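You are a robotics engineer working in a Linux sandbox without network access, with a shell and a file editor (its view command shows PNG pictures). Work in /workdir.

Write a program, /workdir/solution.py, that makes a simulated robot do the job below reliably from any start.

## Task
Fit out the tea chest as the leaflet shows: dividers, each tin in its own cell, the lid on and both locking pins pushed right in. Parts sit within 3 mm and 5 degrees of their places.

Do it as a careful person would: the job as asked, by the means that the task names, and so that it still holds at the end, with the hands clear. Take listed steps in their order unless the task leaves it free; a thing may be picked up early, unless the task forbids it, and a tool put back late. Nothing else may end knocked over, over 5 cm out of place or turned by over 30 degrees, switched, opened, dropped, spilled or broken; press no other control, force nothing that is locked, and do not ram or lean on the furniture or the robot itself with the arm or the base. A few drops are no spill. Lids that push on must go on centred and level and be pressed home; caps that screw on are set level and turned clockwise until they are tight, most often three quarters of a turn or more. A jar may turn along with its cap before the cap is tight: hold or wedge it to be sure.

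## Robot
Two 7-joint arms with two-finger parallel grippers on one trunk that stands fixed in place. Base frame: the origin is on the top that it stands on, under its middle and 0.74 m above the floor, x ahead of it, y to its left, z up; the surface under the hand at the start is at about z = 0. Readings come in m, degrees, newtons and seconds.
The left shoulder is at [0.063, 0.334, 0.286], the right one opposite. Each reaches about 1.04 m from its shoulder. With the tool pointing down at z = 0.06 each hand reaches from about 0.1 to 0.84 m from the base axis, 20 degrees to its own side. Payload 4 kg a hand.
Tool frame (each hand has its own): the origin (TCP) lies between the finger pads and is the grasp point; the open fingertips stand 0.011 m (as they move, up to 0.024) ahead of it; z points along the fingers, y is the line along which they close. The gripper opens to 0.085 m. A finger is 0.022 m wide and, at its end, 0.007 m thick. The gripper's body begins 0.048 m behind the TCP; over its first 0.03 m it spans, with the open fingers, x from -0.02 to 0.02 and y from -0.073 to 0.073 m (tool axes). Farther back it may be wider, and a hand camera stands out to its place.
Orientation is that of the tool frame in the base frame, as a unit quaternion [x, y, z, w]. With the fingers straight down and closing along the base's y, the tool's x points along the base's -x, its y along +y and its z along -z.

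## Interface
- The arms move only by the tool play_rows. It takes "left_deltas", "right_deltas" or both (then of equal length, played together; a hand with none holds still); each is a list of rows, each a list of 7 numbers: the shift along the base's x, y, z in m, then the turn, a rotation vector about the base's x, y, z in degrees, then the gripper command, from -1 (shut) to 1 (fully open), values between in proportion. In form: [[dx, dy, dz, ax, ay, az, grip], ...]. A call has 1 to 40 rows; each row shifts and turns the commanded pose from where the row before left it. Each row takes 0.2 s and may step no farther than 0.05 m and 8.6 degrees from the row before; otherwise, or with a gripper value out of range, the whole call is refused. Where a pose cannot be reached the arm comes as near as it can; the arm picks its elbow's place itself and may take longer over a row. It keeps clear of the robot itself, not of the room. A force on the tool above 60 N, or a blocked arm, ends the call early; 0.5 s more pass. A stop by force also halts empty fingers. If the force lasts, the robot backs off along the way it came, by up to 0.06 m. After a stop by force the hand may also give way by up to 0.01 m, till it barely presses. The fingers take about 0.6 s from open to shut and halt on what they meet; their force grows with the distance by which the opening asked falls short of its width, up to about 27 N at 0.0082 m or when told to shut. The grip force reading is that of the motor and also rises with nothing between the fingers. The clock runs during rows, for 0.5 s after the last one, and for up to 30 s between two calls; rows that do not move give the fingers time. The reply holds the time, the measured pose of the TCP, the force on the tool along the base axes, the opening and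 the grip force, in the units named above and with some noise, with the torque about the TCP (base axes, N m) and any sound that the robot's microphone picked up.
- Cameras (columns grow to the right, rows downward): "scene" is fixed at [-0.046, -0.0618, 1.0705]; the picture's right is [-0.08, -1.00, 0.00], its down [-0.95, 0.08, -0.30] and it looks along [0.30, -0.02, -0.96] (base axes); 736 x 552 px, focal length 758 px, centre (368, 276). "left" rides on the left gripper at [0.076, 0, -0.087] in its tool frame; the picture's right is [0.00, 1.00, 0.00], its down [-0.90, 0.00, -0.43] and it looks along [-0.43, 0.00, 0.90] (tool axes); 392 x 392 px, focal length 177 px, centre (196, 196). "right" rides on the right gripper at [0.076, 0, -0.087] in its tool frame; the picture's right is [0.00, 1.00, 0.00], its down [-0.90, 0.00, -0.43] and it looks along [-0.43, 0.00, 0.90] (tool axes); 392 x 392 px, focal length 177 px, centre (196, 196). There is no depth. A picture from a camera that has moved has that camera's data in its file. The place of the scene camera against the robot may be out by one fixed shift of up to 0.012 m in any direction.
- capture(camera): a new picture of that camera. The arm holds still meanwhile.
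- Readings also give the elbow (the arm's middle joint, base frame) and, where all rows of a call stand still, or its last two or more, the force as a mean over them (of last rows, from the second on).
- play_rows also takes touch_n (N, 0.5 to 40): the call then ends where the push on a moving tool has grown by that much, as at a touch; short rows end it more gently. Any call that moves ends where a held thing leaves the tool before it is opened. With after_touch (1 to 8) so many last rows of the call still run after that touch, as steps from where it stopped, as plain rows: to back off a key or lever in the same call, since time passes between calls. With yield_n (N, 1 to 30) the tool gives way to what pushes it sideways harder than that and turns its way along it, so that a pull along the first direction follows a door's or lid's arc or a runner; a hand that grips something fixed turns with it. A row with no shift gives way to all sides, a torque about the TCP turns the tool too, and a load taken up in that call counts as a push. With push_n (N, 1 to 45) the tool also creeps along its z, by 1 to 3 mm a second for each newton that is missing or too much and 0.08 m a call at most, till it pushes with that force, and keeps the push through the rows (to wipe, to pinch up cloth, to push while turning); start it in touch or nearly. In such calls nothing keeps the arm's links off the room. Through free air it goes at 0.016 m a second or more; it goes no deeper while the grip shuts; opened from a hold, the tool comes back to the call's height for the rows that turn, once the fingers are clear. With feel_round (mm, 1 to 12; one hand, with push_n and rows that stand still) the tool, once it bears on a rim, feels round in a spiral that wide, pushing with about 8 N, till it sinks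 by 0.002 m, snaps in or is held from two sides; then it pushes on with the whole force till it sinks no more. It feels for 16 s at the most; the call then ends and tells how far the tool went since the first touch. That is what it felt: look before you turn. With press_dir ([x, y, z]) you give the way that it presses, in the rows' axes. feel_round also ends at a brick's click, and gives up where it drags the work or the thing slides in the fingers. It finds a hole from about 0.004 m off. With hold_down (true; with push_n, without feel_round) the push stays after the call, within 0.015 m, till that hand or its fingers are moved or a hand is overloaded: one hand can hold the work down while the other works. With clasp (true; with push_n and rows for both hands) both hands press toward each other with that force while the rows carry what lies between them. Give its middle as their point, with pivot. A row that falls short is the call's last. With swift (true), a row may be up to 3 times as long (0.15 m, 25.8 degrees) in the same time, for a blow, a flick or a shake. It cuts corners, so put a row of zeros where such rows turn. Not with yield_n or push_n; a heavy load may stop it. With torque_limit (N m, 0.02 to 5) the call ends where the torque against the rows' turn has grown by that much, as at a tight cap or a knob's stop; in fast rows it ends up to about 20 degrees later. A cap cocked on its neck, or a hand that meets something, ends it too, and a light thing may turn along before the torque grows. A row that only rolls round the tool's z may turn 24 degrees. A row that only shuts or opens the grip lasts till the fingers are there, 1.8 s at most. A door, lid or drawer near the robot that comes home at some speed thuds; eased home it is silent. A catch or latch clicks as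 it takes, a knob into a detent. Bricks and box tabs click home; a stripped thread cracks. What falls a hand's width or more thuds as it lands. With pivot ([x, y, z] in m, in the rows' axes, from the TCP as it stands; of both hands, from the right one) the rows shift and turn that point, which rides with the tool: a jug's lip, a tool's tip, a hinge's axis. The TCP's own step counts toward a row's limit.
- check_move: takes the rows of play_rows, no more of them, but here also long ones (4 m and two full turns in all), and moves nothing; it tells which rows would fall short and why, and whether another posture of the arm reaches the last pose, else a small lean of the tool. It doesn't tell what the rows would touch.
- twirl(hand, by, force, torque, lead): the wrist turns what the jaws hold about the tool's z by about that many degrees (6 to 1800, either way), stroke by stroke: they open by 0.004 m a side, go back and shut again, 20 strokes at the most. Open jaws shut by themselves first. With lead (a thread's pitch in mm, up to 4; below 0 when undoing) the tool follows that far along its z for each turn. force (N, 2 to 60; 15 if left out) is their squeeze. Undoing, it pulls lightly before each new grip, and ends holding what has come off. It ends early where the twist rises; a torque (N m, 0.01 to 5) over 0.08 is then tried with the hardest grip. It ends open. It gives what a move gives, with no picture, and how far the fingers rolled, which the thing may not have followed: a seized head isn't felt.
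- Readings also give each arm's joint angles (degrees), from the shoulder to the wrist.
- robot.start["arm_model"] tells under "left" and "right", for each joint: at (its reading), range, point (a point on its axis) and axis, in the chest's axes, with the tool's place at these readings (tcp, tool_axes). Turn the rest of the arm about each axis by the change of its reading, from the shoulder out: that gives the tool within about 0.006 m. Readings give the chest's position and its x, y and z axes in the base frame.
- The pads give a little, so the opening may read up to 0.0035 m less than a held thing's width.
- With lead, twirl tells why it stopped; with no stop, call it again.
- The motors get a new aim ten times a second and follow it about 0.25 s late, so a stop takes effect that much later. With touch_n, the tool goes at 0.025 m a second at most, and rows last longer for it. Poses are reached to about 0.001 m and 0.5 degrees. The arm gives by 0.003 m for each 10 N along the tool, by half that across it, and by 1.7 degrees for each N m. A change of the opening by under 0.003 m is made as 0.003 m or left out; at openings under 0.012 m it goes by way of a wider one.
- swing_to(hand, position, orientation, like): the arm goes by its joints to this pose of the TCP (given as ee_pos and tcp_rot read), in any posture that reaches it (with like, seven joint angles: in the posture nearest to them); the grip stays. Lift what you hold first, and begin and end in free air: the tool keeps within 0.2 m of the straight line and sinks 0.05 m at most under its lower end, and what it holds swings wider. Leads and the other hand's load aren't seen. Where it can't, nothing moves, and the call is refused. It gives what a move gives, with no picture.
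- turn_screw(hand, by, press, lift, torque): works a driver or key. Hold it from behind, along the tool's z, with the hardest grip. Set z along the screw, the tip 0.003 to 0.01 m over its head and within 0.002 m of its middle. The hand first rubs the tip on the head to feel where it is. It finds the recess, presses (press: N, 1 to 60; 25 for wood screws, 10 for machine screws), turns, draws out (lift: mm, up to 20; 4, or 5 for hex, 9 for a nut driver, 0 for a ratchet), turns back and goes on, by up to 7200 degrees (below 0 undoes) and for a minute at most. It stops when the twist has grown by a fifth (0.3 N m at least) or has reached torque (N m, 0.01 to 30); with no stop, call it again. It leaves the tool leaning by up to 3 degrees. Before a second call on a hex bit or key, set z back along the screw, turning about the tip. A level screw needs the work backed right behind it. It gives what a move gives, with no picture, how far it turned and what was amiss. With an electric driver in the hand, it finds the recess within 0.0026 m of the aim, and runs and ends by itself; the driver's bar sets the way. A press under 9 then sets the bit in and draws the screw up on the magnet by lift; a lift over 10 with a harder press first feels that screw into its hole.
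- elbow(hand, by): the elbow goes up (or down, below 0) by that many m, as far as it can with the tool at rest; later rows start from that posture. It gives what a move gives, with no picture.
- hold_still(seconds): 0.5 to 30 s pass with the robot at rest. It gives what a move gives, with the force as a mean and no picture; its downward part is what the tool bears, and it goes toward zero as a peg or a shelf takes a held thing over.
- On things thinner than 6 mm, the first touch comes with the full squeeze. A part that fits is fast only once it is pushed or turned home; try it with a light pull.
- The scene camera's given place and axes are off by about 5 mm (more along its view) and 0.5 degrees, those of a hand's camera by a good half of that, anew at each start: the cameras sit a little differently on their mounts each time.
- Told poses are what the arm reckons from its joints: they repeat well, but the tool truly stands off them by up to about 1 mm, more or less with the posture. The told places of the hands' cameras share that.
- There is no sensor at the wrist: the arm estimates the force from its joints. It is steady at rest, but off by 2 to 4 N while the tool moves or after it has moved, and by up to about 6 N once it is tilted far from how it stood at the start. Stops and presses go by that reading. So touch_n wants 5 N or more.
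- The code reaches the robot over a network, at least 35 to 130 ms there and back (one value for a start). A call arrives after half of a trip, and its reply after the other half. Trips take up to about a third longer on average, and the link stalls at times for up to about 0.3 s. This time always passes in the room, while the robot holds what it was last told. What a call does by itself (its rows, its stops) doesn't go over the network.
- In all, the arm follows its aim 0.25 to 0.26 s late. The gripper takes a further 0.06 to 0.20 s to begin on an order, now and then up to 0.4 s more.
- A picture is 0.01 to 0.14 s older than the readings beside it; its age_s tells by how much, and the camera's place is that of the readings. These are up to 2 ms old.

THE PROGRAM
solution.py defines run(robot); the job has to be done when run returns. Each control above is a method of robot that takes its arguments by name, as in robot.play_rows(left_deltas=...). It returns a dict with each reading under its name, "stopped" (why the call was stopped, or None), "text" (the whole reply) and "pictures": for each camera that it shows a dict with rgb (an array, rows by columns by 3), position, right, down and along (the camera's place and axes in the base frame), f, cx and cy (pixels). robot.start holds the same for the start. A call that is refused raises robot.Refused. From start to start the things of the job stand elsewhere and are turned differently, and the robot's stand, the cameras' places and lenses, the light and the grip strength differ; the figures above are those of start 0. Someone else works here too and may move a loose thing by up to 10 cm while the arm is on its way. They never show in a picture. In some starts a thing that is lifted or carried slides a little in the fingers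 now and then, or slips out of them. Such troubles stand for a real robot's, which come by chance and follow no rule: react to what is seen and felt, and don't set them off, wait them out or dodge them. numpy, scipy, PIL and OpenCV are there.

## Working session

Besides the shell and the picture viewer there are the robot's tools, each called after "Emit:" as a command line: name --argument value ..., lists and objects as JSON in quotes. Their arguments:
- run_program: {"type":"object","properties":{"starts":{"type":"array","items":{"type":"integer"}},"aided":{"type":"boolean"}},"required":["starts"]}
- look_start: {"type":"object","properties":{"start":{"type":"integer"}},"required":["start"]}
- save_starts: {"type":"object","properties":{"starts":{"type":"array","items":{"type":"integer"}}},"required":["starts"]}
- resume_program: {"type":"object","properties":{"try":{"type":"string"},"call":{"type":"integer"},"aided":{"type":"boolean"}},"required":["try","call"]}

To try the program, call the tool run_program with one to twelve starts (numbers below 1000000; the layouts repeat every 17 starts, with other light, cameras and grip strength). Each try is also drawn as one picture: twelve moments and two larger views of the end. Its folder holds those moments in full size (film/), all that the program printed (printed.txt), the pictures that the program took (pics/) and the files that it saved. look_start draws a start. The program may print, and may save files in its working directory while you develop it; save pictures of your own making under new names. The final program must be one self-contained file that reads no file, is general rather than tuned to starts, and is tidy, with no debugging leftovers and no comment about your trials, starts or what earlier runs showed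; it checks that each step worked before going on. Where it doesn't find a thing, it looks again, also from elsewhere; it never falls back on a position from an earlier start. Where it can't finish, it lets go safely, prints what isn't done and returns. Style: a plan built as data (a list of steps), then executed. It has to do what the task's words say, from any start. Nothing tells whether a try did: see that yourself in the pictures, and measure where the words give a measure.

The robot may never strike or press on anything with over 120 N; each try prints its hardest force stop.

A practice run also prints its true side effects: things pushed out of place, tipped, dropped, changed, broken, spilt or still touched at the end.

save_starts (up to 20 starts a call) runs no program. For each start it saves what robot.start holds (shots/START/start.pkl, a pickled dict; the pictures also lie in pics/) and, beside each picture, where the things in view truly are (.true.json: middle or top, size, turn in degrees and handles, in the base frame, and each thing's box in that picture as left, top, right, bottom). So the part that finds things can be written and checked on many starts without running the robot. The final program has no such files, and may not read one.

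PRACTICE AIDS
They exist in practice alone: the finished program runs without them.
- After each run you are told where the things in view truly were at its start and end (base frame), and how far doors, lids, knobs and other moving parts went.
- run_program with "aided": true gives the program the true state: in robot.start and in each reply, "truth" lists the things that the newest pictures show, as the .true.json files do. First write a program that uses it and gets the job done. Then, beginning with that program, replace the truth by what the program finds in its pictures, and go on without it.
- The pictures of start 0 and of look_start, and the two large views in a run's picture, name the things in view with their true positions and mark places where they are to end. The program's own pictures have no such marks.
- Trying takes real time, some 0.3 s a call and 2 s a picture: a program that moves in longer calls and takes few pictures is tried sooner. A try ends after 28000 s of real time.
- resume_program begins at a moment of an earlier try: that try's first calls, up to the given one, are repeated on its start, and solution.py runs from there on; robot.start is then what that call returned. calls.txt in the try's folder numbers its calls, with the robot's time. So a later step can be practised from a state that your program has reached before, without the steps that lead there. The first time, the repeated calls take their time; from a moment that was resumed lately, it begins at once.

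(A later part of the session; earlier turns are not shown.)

```bash
cd /workdir; cat src/f_arm.py src/e_kin.py; cat tmp/dev.py
```

```text
# ---------------------------------------------------------------- moving one arm

SWIVELS = np.array([0.0, 15, -15, 30, -30, 48, -48])
JOINT_WEIGHTS = np.array([1.0, 1.0, 0.7, 0.7, 0.4, 0.4, 0.25])
PARKED = np.array([0.0, -12, 0, 50, 0, 62, 0])
CLUTTER_TOP, CRUISE = 0.09, 0.106
LINK_RADII = np.array([0.05, 0.05, 0.05, 0.07, 0.048, 0.045, 0.045, 0.062])


class Slipped(Setback):
    """The held part has left the fingers."""


class Arm:
    """One arm: its readings, its plain moves and its routes past the obstacles."""

    def __init__(self, robot, name, readings):
        self.robot, self.name, self.readings = robot, name, readings
        self.chain = Chain(robot.start["arm_model"][name], np.array(robot.start["chest position"]))
        self.side = np.sign(self.chain.shoulder[1])
        self.aim, self.opening = self.T, FULL_GAP
        self.load, self.least_gap = None, 0.0
        self.trail = [self.q]
        shoulder = self.chain.shoulder
        self.column = [capsule(shoulder * (1, 1, 0), shoulder, 0.05), capsule(shoulder - 0.03 * EZ, shoulder, 0.07)]

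    def read(self, key):
        return np.array(self.readings[f"{self.name}_{key}"], float)

    @property
    def q(self):
        return self.read("joint angles")

    @property
    def T(self):
        return pose(self.read("ee_pos"), Rotation.from_quat(self.read("tcp_rot")).as_matrix())

    @property
    def gap(self):
        return float(self.read("finger_gap"))

    @property
    def parked(self):
        return np.r_[(PARKED * self.chain.signs)[:6], self.q[6]]

    def links(self, q):
        points = self.chain.forward(q)[1]
        return self.column + [capsule(points[1], points[3], 0.06), capsule(points[3], points[5], 0.055)]

    def body(self, q, gap=FULL_GAP):
        """The whole arm in a posture, as an obstacle for the other one."""
        return self.links(q) + moved(self.chain.forward(q)[0], PALM + finger_boxes(gap))

    def balls(self):
        """The hand with what it holds, in the tool frame."""
        balls = hand_balls(self.gap)
        return balls if self.load is None else np.vstack([balls, self.load])

    # ---- plain moves

    def call(self, control, **arguments):
        reply = getattr(self.robot, control)(**arguments)
        self.readings.update({key: value for key, value in reply.items() if key.startswith(HANDS)})
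        self.aim, stopped = self.T, reply["stopped"]
        if self.load is not None and (self.gap < self.least_gap or "left the tool" in (stopped or "")):
            self.load = None
            raise Slipped("it slipped out of the fingers")
        return stopped

    def rows(self, shift, rotation, step, sway):
        count = int(max(2, np.ceil(np.linalg.norm(shift) / step), np.ceil(np.linalg.norm(rotation) / 5)))
        k = np.arange(count + 1)[:, None]
        path = k / count * shift
        if sway:
            round_line = np.c_[np.cos(k * np.pi / 4), np.sin(k * np.pi / 4)] @ aimed(shift)[:, :2].T
            path += sway * np.minimum(1, np.minimum(k, count - k) / 3) * round_line
        rest = [*(np.array(rotation) / count), 2 * self.opening / FULL_GAP - 1]
        return [[float(value) for value in (*row, *rest)] for row in np.diff(path, axis=0)]

    def shift(self, shift, rotation=(0, 0, 0), step=0.02, sway=0.0, **guards):
        """A move by so much, straight or swaying round its line. Returns why it was stopped, if it was.

        The tool comes to rest a little off its aim each time, so the aim is reckoned over several moves.
        """
        turned = Rotation.from_rotvec(rotation, degrees=True).as_matrix() @ self.aim[:3, :3]
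        expected, rows = pose(self.aim[:3, 3] + shift, turned), self.rows(shift, rotation, step, sway)
        for i in range(0, len(rows), 40):
            stopped = self.call("play_rows", **{f"{self.name}_deltas": rows[i:i + 40]}, **guards)
            if stopped:
                return stopped
        length, angle = apart(expected, self.T)
        if length < 1.5 * MM and angle < 1:
            self.aim = expected @ twist(0.45 * untwist(inv(expected) @ self.T))
        return None

    def move(self, T, **guards):
        rotation = Rotation.from_matrix(T[:3, :3] @ self.aim[:3, :3].T).as_rotvec(degrees=True)
        return self.shift(T[:3, 3] - self.aim[:3, 3], rotation, **guards)

    def go(self, T, **guards):
        """A straight move through what should be free air, repeated until the tool is there."""
        for _ in range(3):
            if self.move(T, **guards):
                raise Setback(f"the {self.name} hand met something")
            length, angle = apart(self.aim, T)
            if length < 0.45 * MM and angle < 0.25:
                return
        if length > 2 * MM or angle > 1.5:
            raise Setback(f"the {self.name} hand fell short of its aim")

    def rise(self):
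        """Lifts the hand straight up until it is over everything on the table."""
        height = CRUISE - lowest(self.T, self.balls())
        if height > 2 * MM:
            self.shift(height * EZ)

    def set_gap(self, gap):
        self.opening = float(np.clip(gap, 0, FULL_GAP))
        self.shift(np.zeros(3))

    def swing(self, q, splits=2):
        """Goes to a posture by the joints, in halves if the way is long or refused. False if that fails too."""
        T, halfway = self.chain.forward(q)[0], (self.q + q) / 2
        if np.abs(q - self.q)[:6].max() > 65:
            return self.swing(halfway, splits) and self.swing(q, splits)
        try:
            stopped = self.call("swing_to", hand=self.name, position=T[:3, 3].tolist(),
                                orientation=Rotation.from_matrix(T[:3, :3]).as_quat().tolist(), like=q.tolist())
        except self.robot.Refused:
            return splits > 0 and self.swing(halfway, splits - 1) and self.swing(q, splits - 1)
        if stopped:
            raise Setback(f"the {self.name} arm was stopped on its way")
        self.trail = self.trail[-9:] + [self.q]
        return np.abs(q - self.q).max() < 30

    # ---- postures and routes

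    def link_room(self, q, walls):
        """The clearance of the upper arm and the forearm."""
        points = self.chain.forward(q)[1]
        shoulder, elbow, wrist = (points[..., j, None, :] for j in (1, 3, 5))
        t = np.array([0.25, 0.5, 0.75, 1.0])[:, None]
        fore = elbow + t * (wrist - elbow)
        centres = np.concatenate([shoulder + t * (elbow - shoulder), fore], -2)
        return np.minimum(clearance(centres, LINK_RADII, walls), clearance(fore, LINK_RADII[4:], self.column))

    def postures(self, tracks, walls):
        """For each track of poses, the best posture at its first pose and how awkward the track is.

        The elbow keeps its swivel along a track. A track that cannot be followed costs infinity.
        """
        tracks = np.asarray(tracks)
        q = self.chain.postures(tracks, SWIVELS)
        span = np.linalg.norm(tracks[..., :3, 3] - self.chain.hand * tracks[..., :3, 2] - self.chain.shoulder, axis=-1)
        slack = self.chain.slack(q).min(1)
        fit = (slack > 4) & (np.abs(q[..., 2]) < 125).all(1) & (np.abs(np.diff(q, axis=1)) < 70).all((1, 3))
        stretch = self.chain.upper + self.chain.fore - span.max(1)[:, None]
        fit &= stretch > 0.012
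        room = np.zeros(fit.shape)
        if fit.any():
            room[fit] = self.link_room(np.swapaxes(q, 1, 2)[fit], walls).min(1)
        wrist_slack = 175 - np.abs(q[..., 6]).max(1)
        cost = (np.maximum(0, 16 - slack) / 12 + np.maximum(0, 30 - wrist_slack) / 30 + (0.04 - room) * 30
                + np.tile(np.abs(SWIVELS), 2) / 60 + np.abs(q[:, 0, :, 2]) / 150
                + np.maximum(0, 15 - q[..., 5].min(1)) / 20 + np.maximum(0, 0.03 - stretch) * 60)
        cost = np.where(fit & (room > 0.012), cost, np.inf)
        best, each = cost.argmin(1), np.arange(len(tracks))
        return q[each, 0, best], cost[each, best]

    def effort(self, q, start=None):
        return np.linalg.norm((q - (self.q if start is None else start)) * JOINT_WEIGHTS, axis=-1) / 100

    def room(self, q, walls, things):
        """The clearance of the whole arm in each of some postures."""
        hand = room_for(self.chain.forward(q)[0], self.balls(), walls + things + self.column, 0.025)
        return np.minimum(hand, self.link_room(q, walls))

    def waypoints(self, ends):
        """Postures by way of which one end may be reached from the other."""
        T = self.chain.forward(ends)[0]
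        inward = unit((self.chain.shoulder + (0.35, -0.1 * self.side, 0) - T[:, :3, 3]) * (1, 1, 0))
        postures = []
        for height, pull in ((0.03, 0), (0.07, 0.02), (0.12, 0.06), (0.2, 0.12)):
            high = self.chain.settle(ends, pose(height * EZ + pull * inward) @ T, 8)[0]
            middle = high.mean(0)
            postures += [*high, self.chain.settle(middle, raised(self.chain.forward(middle)[0], height), 8)[0]]
        for (lean, bend), swing in product(((10, 90), (-15, 115), (-12, 50)), (0, 0.5, 1)):
            ready = np.array([0, lean, 0, bend, 0, 80, 0]) * self.chain.signs
            postures += [np.r_[swing * end[0], ready[1:6], end[6]] for end in ends]
        chance = np.random.default_rng(0)
        between = ends[0] + chance.uniform(size=(40, 1)) * (ends[1] - ends[0])
        postures = np.vstack([postures, between + chance.normal(0, 22, between.shape)])
        return postures[self.chain.slack(postures) > 2]

    def route(self, goal, walls, things):
        """The shortest chain of postures that leads to the goal with room to spare, or None."""
        ends = np.array([self.q, goal])
        vias = self.waypoints(ends)
        stops = np.vstack([ends, vias[self.room(vias, walls, things) > 0.018]])
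        needs = np.minimum(0.012, self.room(stops, walls, things) - 2 * MM)
        lengths, clear = self.effort(stops[:, None], stops) + 0.15, set()
        for _ in range(150):
            onward, path = dijkstra(lengths, indices=1, return_predecessors=True)[1], [0]
            if onward[0] < 0:
                break
            while path[-1] != 1:
                path.append(onward[path[-1]])
            for a, b in sorted(set(zip(path, path[1:])) - clear):
                count = 3 + int(np.abs((stops[b] - stops[a]) * np.maximum(JOINT_WEIGHTS, 0.5)).max() / 2)
                if self.room(np.linspace(stops[a], stops[b], count), walls, things).min() < needs[[a, b]].min():
                    lengths[a, b] = lengths[b, a] = np.inf
                    break
                clear.add((a, b))
            else:
                return stops[path[1:]]
        return None

    def travel(self, goal, walls, things):
        """Swings to a posture. False where there is no route or the robot refuses it."""
        stops = self.route(goal, walls, things)
        return stops is not None and all(self.swing(q) for q in stops)


# ---------------------------------------------------------------- kinematics

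def spin(axis, angles):
    """Rotation matrices about one axis, for an array of angles in radians."""
    K = np.cross(np.eye(3), axis)
    a = np.asarray(angles)[..., None, None]
    return np.eye(3) + np.sin(a) * K + (1 - np.cos(a)) * (K @ K)


def euler_zyz(R, sign):
    return np.stack([np.arctan2(sign * R[..., 1, 2], sign * R[..., 0, 2]),
                     sign * np.arccos(np.clip(R[..., 2, 2], -1, 1)),
                     np.arctan2(sign * R[..., 2, 1], -sign * R[..., 2, 0])], -1)


class Chain:
    """Forward and inverse kinematics of one arm. Joint angles are in degrees."""

    def __init__(self, model, origin):
        self.limits = np.array(model["range"], float)
        self.axes = unit(model["axis"])
        self.points = np.array(model["point"]) + origin
        rotation = Rotation.from_matrix(np.array(model["tool_axes"]).T).as_matrix()
        self.tool = pose(np.array(model["tcp"]) + origin, rotation)
        self.tool, self.points, self.axes = self.forward(-np.array(model["at"]))
        self.signs = np.sign(self.axes[:, 1] + self.axes[:, 2])
        self.shoulder = np.r_[self.points[0, :2], self.points[1, 2]]
        self.upper, self.fore = np.diff(self.points[[1, 3, 5], 2])
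        self.hand = self.tool[2, 3] - self.points[5, 2]

    def forward(self, q):
        """The tool's pose and each joint's point and axis, for any array of postures."""
        q = np.radians(q)
        R = np.broadcast_to(np.eye(3), q.shape[:-1] + (3, 3))
        t = np.zeros(q.shape[:-1] + (3,))
        points, axes = [], []
        for j in range(7):
            points.append(R @ self.points[j] + t)
            axes.append(R @ self.axes[j])
            R = R @ spin(self.axes[j], q[..., j])
            t = points[-1] - R @ self.points[j]
        T = np.zeros(q.shape[:-1] + (4, 4))
        T[..., :3, :3] = R @ self.tool[:3, :3]
        T[..., :3, 3] = R @ self.tool[:3, 3] + t
        T[..., 3, 3] = 1
        return T, np.stack(points, -2), np.stack(axes, -2)

    def settle(self, q, T, steps=4):
        """The postures nearest to q that reach the poses T, and the distance left."""
        for _ in range(steps):
            now, points, axes = self.forward(q)
            D = T[..., :3, :3] @ np.swapaxes(now[..., :3, :3], -1, -2)
            angle = 0.5 * (D[..., [2, 0, 1], [1, 2, 0]] - D[..., [1, 2, 0], [2, 0, 1]])
            error = np.concatenate([T[..., :3, 3] - now[..., :3, 3], 0.3 * angle], -1)
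            Jt = np.concatenate([np.cross(axes, now[..., None, :3, 3] - points), 0.3 * axes], -1)
            gram = np.swapaxes(Jt, -1, -2) @ Jt + 1e-4 * np.eye(6)
            q = q + np.degrees(Jt @ np.linalg.solve(gram, error[..., None]))[..., 0]
        return q, np.linalg.norm(error, axis=-1)

    def postures(self, T, swivels):
        """Postures for the poses T: one for each elbow swivel and shoulder branch."""
        T = T[..., None, :, :]
        span = T[..., :3, 3] - self.hand * T[..., :3, 2] - self.shoulder
        d = np.clip(np.linalg.norm(span, axis=-1, keepdims=True), 0.15, self.upper + self.fore - 0.002)
        n = unit(span)
        along = (self.upper ** 2 - self.fore ** 2 + d ** 2) / (2 * d)
        up = unit(EZ - n * n[..., 2:])
        psi = np.radians(swivels)[:, None]
        elbow = along * n + np.sqrt(self.upper ** 2 - along ** 2) * (np.cos(psi) * up + np.sin(psi) * np.cross(n, up))
        z, fore = unit(elbow), unit(d * n - elbow)
        y = unit(np.cross(z, fore))
        upper = np.stack([np.cross(y, z), y, z], -1)
        bend = np.arccos(np.clip((z * fore).sum(-1), -1, 1))
        wrist = np.swapaxes(upper @ spin(EY, bend), -1, -2) @ T[..., :3, :3] @ self.tool[:3, :3].T
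        q = np.concatenate([np.concatenate([euler_zyz(upper, s), bend[..., None], euler_zyz(wrist, 1)], -1)
                            for s in (1, -1)], -2)
        return np.degrees(q) * self.signs

    def slack(self, q):
        """Degrees left to the nearest joint limit."""
        return np.minimum(q - self.limits[:, 0], self.limits[:, 1] - q).min(-1)


# ======================= development harness (not part of the final program)
import pickle, os, time as _time, traceback, builtins, sys
np.set_printoptions(precision=1, suppress=True, linewidth=220)
class D:
    n=0; t=0.0; truth={}; out=None; bench=None; verbose=False; hook=None
def LOG(*a):
    D.out.write(f'[{D.n} {D.t:.0f}s c{_time.process_time():.0f}] '+' '.join(map(str,a))+'\n'); D.out.flush()
def DESC(T):
    if T is None: return 'None'
    return f'{T[:3,3]*1000} y{heading(T):.1f} t{np.degrees(np.arccos(np.clip(T[2,2],-1,1))):.1f}'
def TRUE(part,T=None):
    T=part.T if T is None else T
    if T is None: return ''
    key='chest lid' if part.name=='lid' else 'locking pin' if part.name.endswith(' pin') else ' '.join(part.name.split()[1:]) if 'divider' in part.name else part.colour+' tea tin'
    c=[t for t in D.truth if t['name']==key]
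    if not c: return ''
    mid=apply(T,np.array([0,0,.035]) if part.name=='lid' else np.array([.001,0,0]) if part.name.endswith(' pin') else np.zeros(3))
    t=min(c,key=lambda t:np.linalg.norm(np.array(t['centre'])-mid))
    return f"| truth d={(mid-t['centre'])*1000} y{t.get('yaw')} t{t.get('tilt')}"
class Recorder:
    def __init__(s, robot):
        s.r=robot; s.start=robot.start; s.Refused=robot.Refused; s.f=open('log.pkl','wb') if D.record else None
        s.put('start',{},robot.start); D.truth=robot.start.get('truth',[])
    def put(s,name,kw,r):
        if not s.f: return
        r={k:v for k,v in r.items() if k!='text' or name=='start' or r.get('stopped')}
        if r.get('pictures'): r['pictures']={c:{k:v for k,v in p.items() if k!='rgb'} for c,p in r['pictures'].items()}
        pickle.dump((name,kw,r),s.f); s.f.flush()
    def __getattr__(s,name):
        def f(**kw):
            try: r=getattr(s.r,name)(**kw)
            except s.Refused as e:
                s.put(name,kw,{'refused':str(e)}); LOG('REFUSED',name,str(e)[:200]); raise
            D.n+=1; D.t=r.get('time',D.t); D.truth=r.get('truth',D.truth); s.put(name,kw,r)
            if r.get('stopped'):
                h=kw.get('hand') or ('left' if 'left_deltas' in kw else 'right')
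                LOG('   stop:',r['stopped'].split(';')[0][:110],np.array(r[h+'_ee_pos'])*1000,'F',r[h+'_force'],'touch',kw.get('touch_n'))
            snd=[l for l in r.get('text','').split('\n') if 'sound' in l or 'hear' in l]
            if snd: LOG('   SOUND',snd)
            return r
        return f
def WRAP(cls,name,after=None,before=None):
    f=getattr(cls,name)
    def g(self,*a,**k):
        if before: before(self,*a,**k)
        r=f(self,*a,**k)
        if after: after(r,self,*a,**k)
        return r
    setattr(cls,name,g)
def SNAP(fitter,part):
    LOG('=====',part.name)
    if not D.record: return
    b=fitter.bench
    S=dict(n=D.n,extra=[(0,p.decoys) for p in b.parts],lifted=b.lifted,parts=[(p.name,p.carrier is b.chest,p.local) for p in [b.chest]+b.parts],cams=[(c.mount,c.correction,c.greys) for c in b.cameras.values()],
           furniture=[tuple(x) for x in b.furniture],backdrop=[tuple(x) for x in b.backdrop],fixtures=[tuple(x) for x in b.fixtures],area=b.area,mats=[tuple(x) for x in b.mats],surveys=b.surveys,
           arms=[a.opening for a in b.arms],readings=dict(b.arms[0].readings),start={k:v for k,v in b.robot.start.items() if k in('arm_model','chest position')},index=b.parts.index(part))
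    pickle.dump(S,open(f'snap{D.n:04d}.pkl','wb'))
def RESTORE(robot,S):
    class R: pass
    fake=R(); fake.start={**S['readings'],**S['start'],'pictures':{h:dict(position=np.zeros(3),right=EX,down=EY,along=EZ) for h in HANDS}}
    b=Bench(fake); b.robot=robot
    for a,o,c,(m,co,g) in zip(b.arms,S['arms'],b.cameras.values(),S['cams']): a.robot=robot; a.opening=o; a.aim=a.T; c.mount,c.correction,c.greys=m,co,g
    for p,(n,inch,loc) in zip([b.chest]+b.parts,S['parts']): p.carrier,p.local=(b.chest if inch else None),loc
    for p,x in zip(b.parts,S.get('extra',[])): p.decoys=x[1]
    b.furniture,b.backdrop,b.fixtures=([Box(*x) for x in S[k]] for k in('furniture','backdrop','fixtures')); b.area,b.surveys=S['area'],S['surveys']; b.mats=[Box(*x) for x in S.get('mats',[])]; b.lifted=S.get('lifted',set())
    return b
def _chest(b): return 'chest '+DESC(b.chest.T)
def _init(r,b,robot): D.bench=b
WRAP(Bench,'__init__',_init)
WRAP(Bench,'find_chest',lambda r,b:LOG('find_chest',_chest(b)))
WRAP(Bench,'calibrate',lambda r,b,arm:LOG('calibrate',arm.name,untwist(b.cameras[arm].correction)[:3]*1000,np.round(np.degrees(untwist(b.cameras[arm].correction)[3:]),2).tolist(),_chest(b)))
def _survey(r,b,*a):
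    for p in b.parts:
        if p.carrier is None: LOG('  survey',p.name,DESC(p.T))
    LOG('  flat',[DESC(m.T)[:-5] for m in b.mats[::3]])
WRAP(Bench,'survey',_survey)
WRAP(Bench,'look',lambda r,b,*a,**k:r is None and LOG('  look failed',a[0].name,a[1]*1000))
WRAP(Bench,'locate',lambda r,b,p:LOG('locate',DESC(p.T),len(r),'views merit %.2f'%b.track(p,r)[1],TRUE(p)))
def _fpre(b,v): D.cb=b.chest.T
def _follow(r,b,v):
    l,a=apart(D.cb,b.chest.T)
    if l>.0008 or a>.4: LOG('  chest moved',(b.chest.T-D.cb)[:2,3]*1000,'%.1f'%(heading(b.chest.T)-heading(D.cb)),len(v),'views')
WRAP(Bench,'follow_chest',_follow,_fpre)
def _choose(m,c):
    if not m: return LOG('choose NONE')
    Q=c.bench.chest.T@m.target if m.home else m.target
    LOG(f'choose {m.arm.name} cost {m.cost:.1f} tilts {tilt(c.part.T@m.grip.T):.0f}/{tilt(Q@m.grip.T):.0f} w{m.grip.width*1000:.0f} open{m.opening*1000:.0f} drop{m.drop*1000:.0f} home={m.home}',DESC(Q),'HANDOVER' if m.onward else '')
WRAP(Chooser,'choose',_choose)
WRAP(Fitter,'fit_in',before=SNAP,after=lambda r,f,p:LOG('fit_in',p.name,r))
WRAP(Fitter,'grasp',lambda r,f,p,m,v:LOG('grasped gap %.1f'%(m.arm.gap*1000),'held-nominal',untwist(m.grip.T@p.local)[:3]*1000,TRUE(p)))
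def _pre(f,p,arm,park=True): D.before=p.local
def _insp(r,f,p,arm,park=True):
    x=untwist(p.local@inv(D.before)); LOG('  inspect',len(r),'views d(tool)',(p.local-D.before)[:3,3]*1000,np.degrees(x[3:]),'sup %.2f'%f.bench.track(p,r)[0].support,TRUE(p))
WRAP(Fitter,'inspect',_insp,_pre)
WRAP(Fitter,'stroke',lambda r,f,p,m,out,sway:LOG('  stroke',r,'sway %.1f'%(sway*1000),'part-goal',(p.T-f.bench.chest.T@m.target)[:3,3]*1000,'F',m.arm.read('force'),'gap %.1f'%(m.arm.gap*1000)))
def _spre(f,p,v): D.sb=p.T
def _short(r,f,p,v):
    tg=nearest(f.bench.chest.T@p.place@p.shape.symmetries,D.sb); x=untwist(inv(tg)@D.sb)
    if np.linalg.norm(x[:3])<.03: LOG('  shortfall',None if r is None else round(r*1000,1),x[:3]*1000,np.degrees(x[3:]),TRUE(p))
WRAP(Fitter,'shortfall',_short,_spre)
WRAP(Fitter,'confirm',lambda r,f,p,arm=None:LOG('confirm',r))
WRAP(Fitter,'feel_down',lambda r,f,p,m,g:LOG('  felt: tips',round(lowest(m.arm.T,hand_balls(m.grip.width))*1000,1),'nominal',round(lowest(g,hand_balls(m.grip.width))*1000,1)))
WRAP(Fitter,'drag',before=lambda f,p,m:LOG('DRAG',(m.target-p.T)[:3,3]*1000,'at',m.grip.T[:3,3]*1000))
WRAP(Fitter,'press',before=lambda f,p,s:LOG('PRESS'))
WRAP(Fitter,'make_room',before=lambda f,p:LOG('MAKE ROOM'))
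WRAP(Fitter,'put_down',lambda r,f,p,arm,t:LOG('put_down',DESC(p.T),TRUE(p)))
WRAP(Fitter,'recover',before=lambda f,p:LOG('RECOVER',repr(sys.exc_info()[1])))
WRAP(Arm,'route',lambda r,a,*x:(r is None or len(r)>3) and LOG('  route',a.name,None if r is None else len(r)))
# ---- practice only: let go of a carried part at a chance moment, to exercise the recoveries
D.drop_at=None; D.drops={}
def _arm_drop(r,f,p,m,v):
    key='divider' if 'divider' in p.name else p.name.split()[-1]
    D.drop_at=None
    if D.drops.get(p.name,0)<2 and D.rng.uniform()<INJECT.get(key,0)*.3**D.drops.get(p.name,0): D.drop_at=(D.t+D.rng.uniform(3,9),m.arm,p)
WRAP(Fitter,'grasp',_arm_drop)
_call=Arm.call
def call(arm,control,**kw):
    if not D.drop_at or D.drop_at[1] is not arm or arm.load is None: return _call(arm,control,**kw)
    left=D.drop_at[0]-D.t
    if control=='swing_to':
        q=np.array(kw['like']); takes=1+np.abs(q-arm.q).max()/22
        if left>takes: return _call(arm,control,**kw)
        if left>1:
            q=arm.q+(q-arm.q)*(left/takes); T=arm.chain.forward(q)[0]
            _call(arm,control,hand=arm.name,position=T[:3,3].tolist(),orientation=Rotation.from_matrix(T[:3,:3]).as_quat().tolist(),like=q.tolist())
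    elif left>0: return _call(arm,control,**kw)
    p=D.drop_at[2]; D.drop_at=None; D.drops[p.name]=D.drops.get(p.name,0)+1; LOG('INJECTED DROP',DESC(p.T))
    row=lambda g:{arm.name+'_deltas':[[0.,0,0,0,0,0,g]]*3}
    arm.robot.play_rows(**row(min(1,2*(arm.gap+.012)/FULL_GAP-1)))
    return _call(arm,'play_rows',**row(-1.))
Arm.call=call
def print(*a):
    LOG('PRINT',*a); D.lost=getattr(D,'lost',0)+('nowhere' in str(a[0]) or 'no grip' in str(a[0]))
    if D.lost==4 and INJECT: D.lost=5; raise RuntimeError('gave up')
    if str(a[0]).startswith(('Not done','The tea','Stopped')): builtins.print(str(a[0])[:100])
_run=run
def run(robot):
    D.record=type(robot).__name__!='Replay'; D.out=open('dev.txt','w') if D.record else sys.stdout
    r=Recorder(robot); D.rng=np.random.default_rng(int(_time.time()*1000)%10**6+os.getpid())
    try:
        if RESUME:
            S=pickle.load(open(RESUME,'rb')); D.n=S['n']; b=RESTORE(r,S); f=Fitter(b)
            for p in b.parts[S['index']:][:COUNT]:
                if not f.fit_in(p): break
        elif ONLY:
            b=Bench(r); f=Fitter(b); b.take_stock(); res=[]
            for p in b.parts:
                if any(k in p.name for k in ONLY): res.append(p.name.split()[0][:2]+('+' if f.fit_in(p) else 'FAIL'))
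            builtins.print(' '.join(res))
        else: _run(r)
    except Exception:
        LOG(traceback.format_exc()); builtins.print(traceback.format_exc()[-300:])
        if not D.record: raise
    import resource
    builtins.print(f'calls {D.n} t {D.t:.0f} cpu {_time.process_time():.0f} rss {resource.getrusage(0).ru_maxrss//1024} real {_time.time()-T0:.0f}')
INJECT={}; ONLY=None; T0=_time.time()
```

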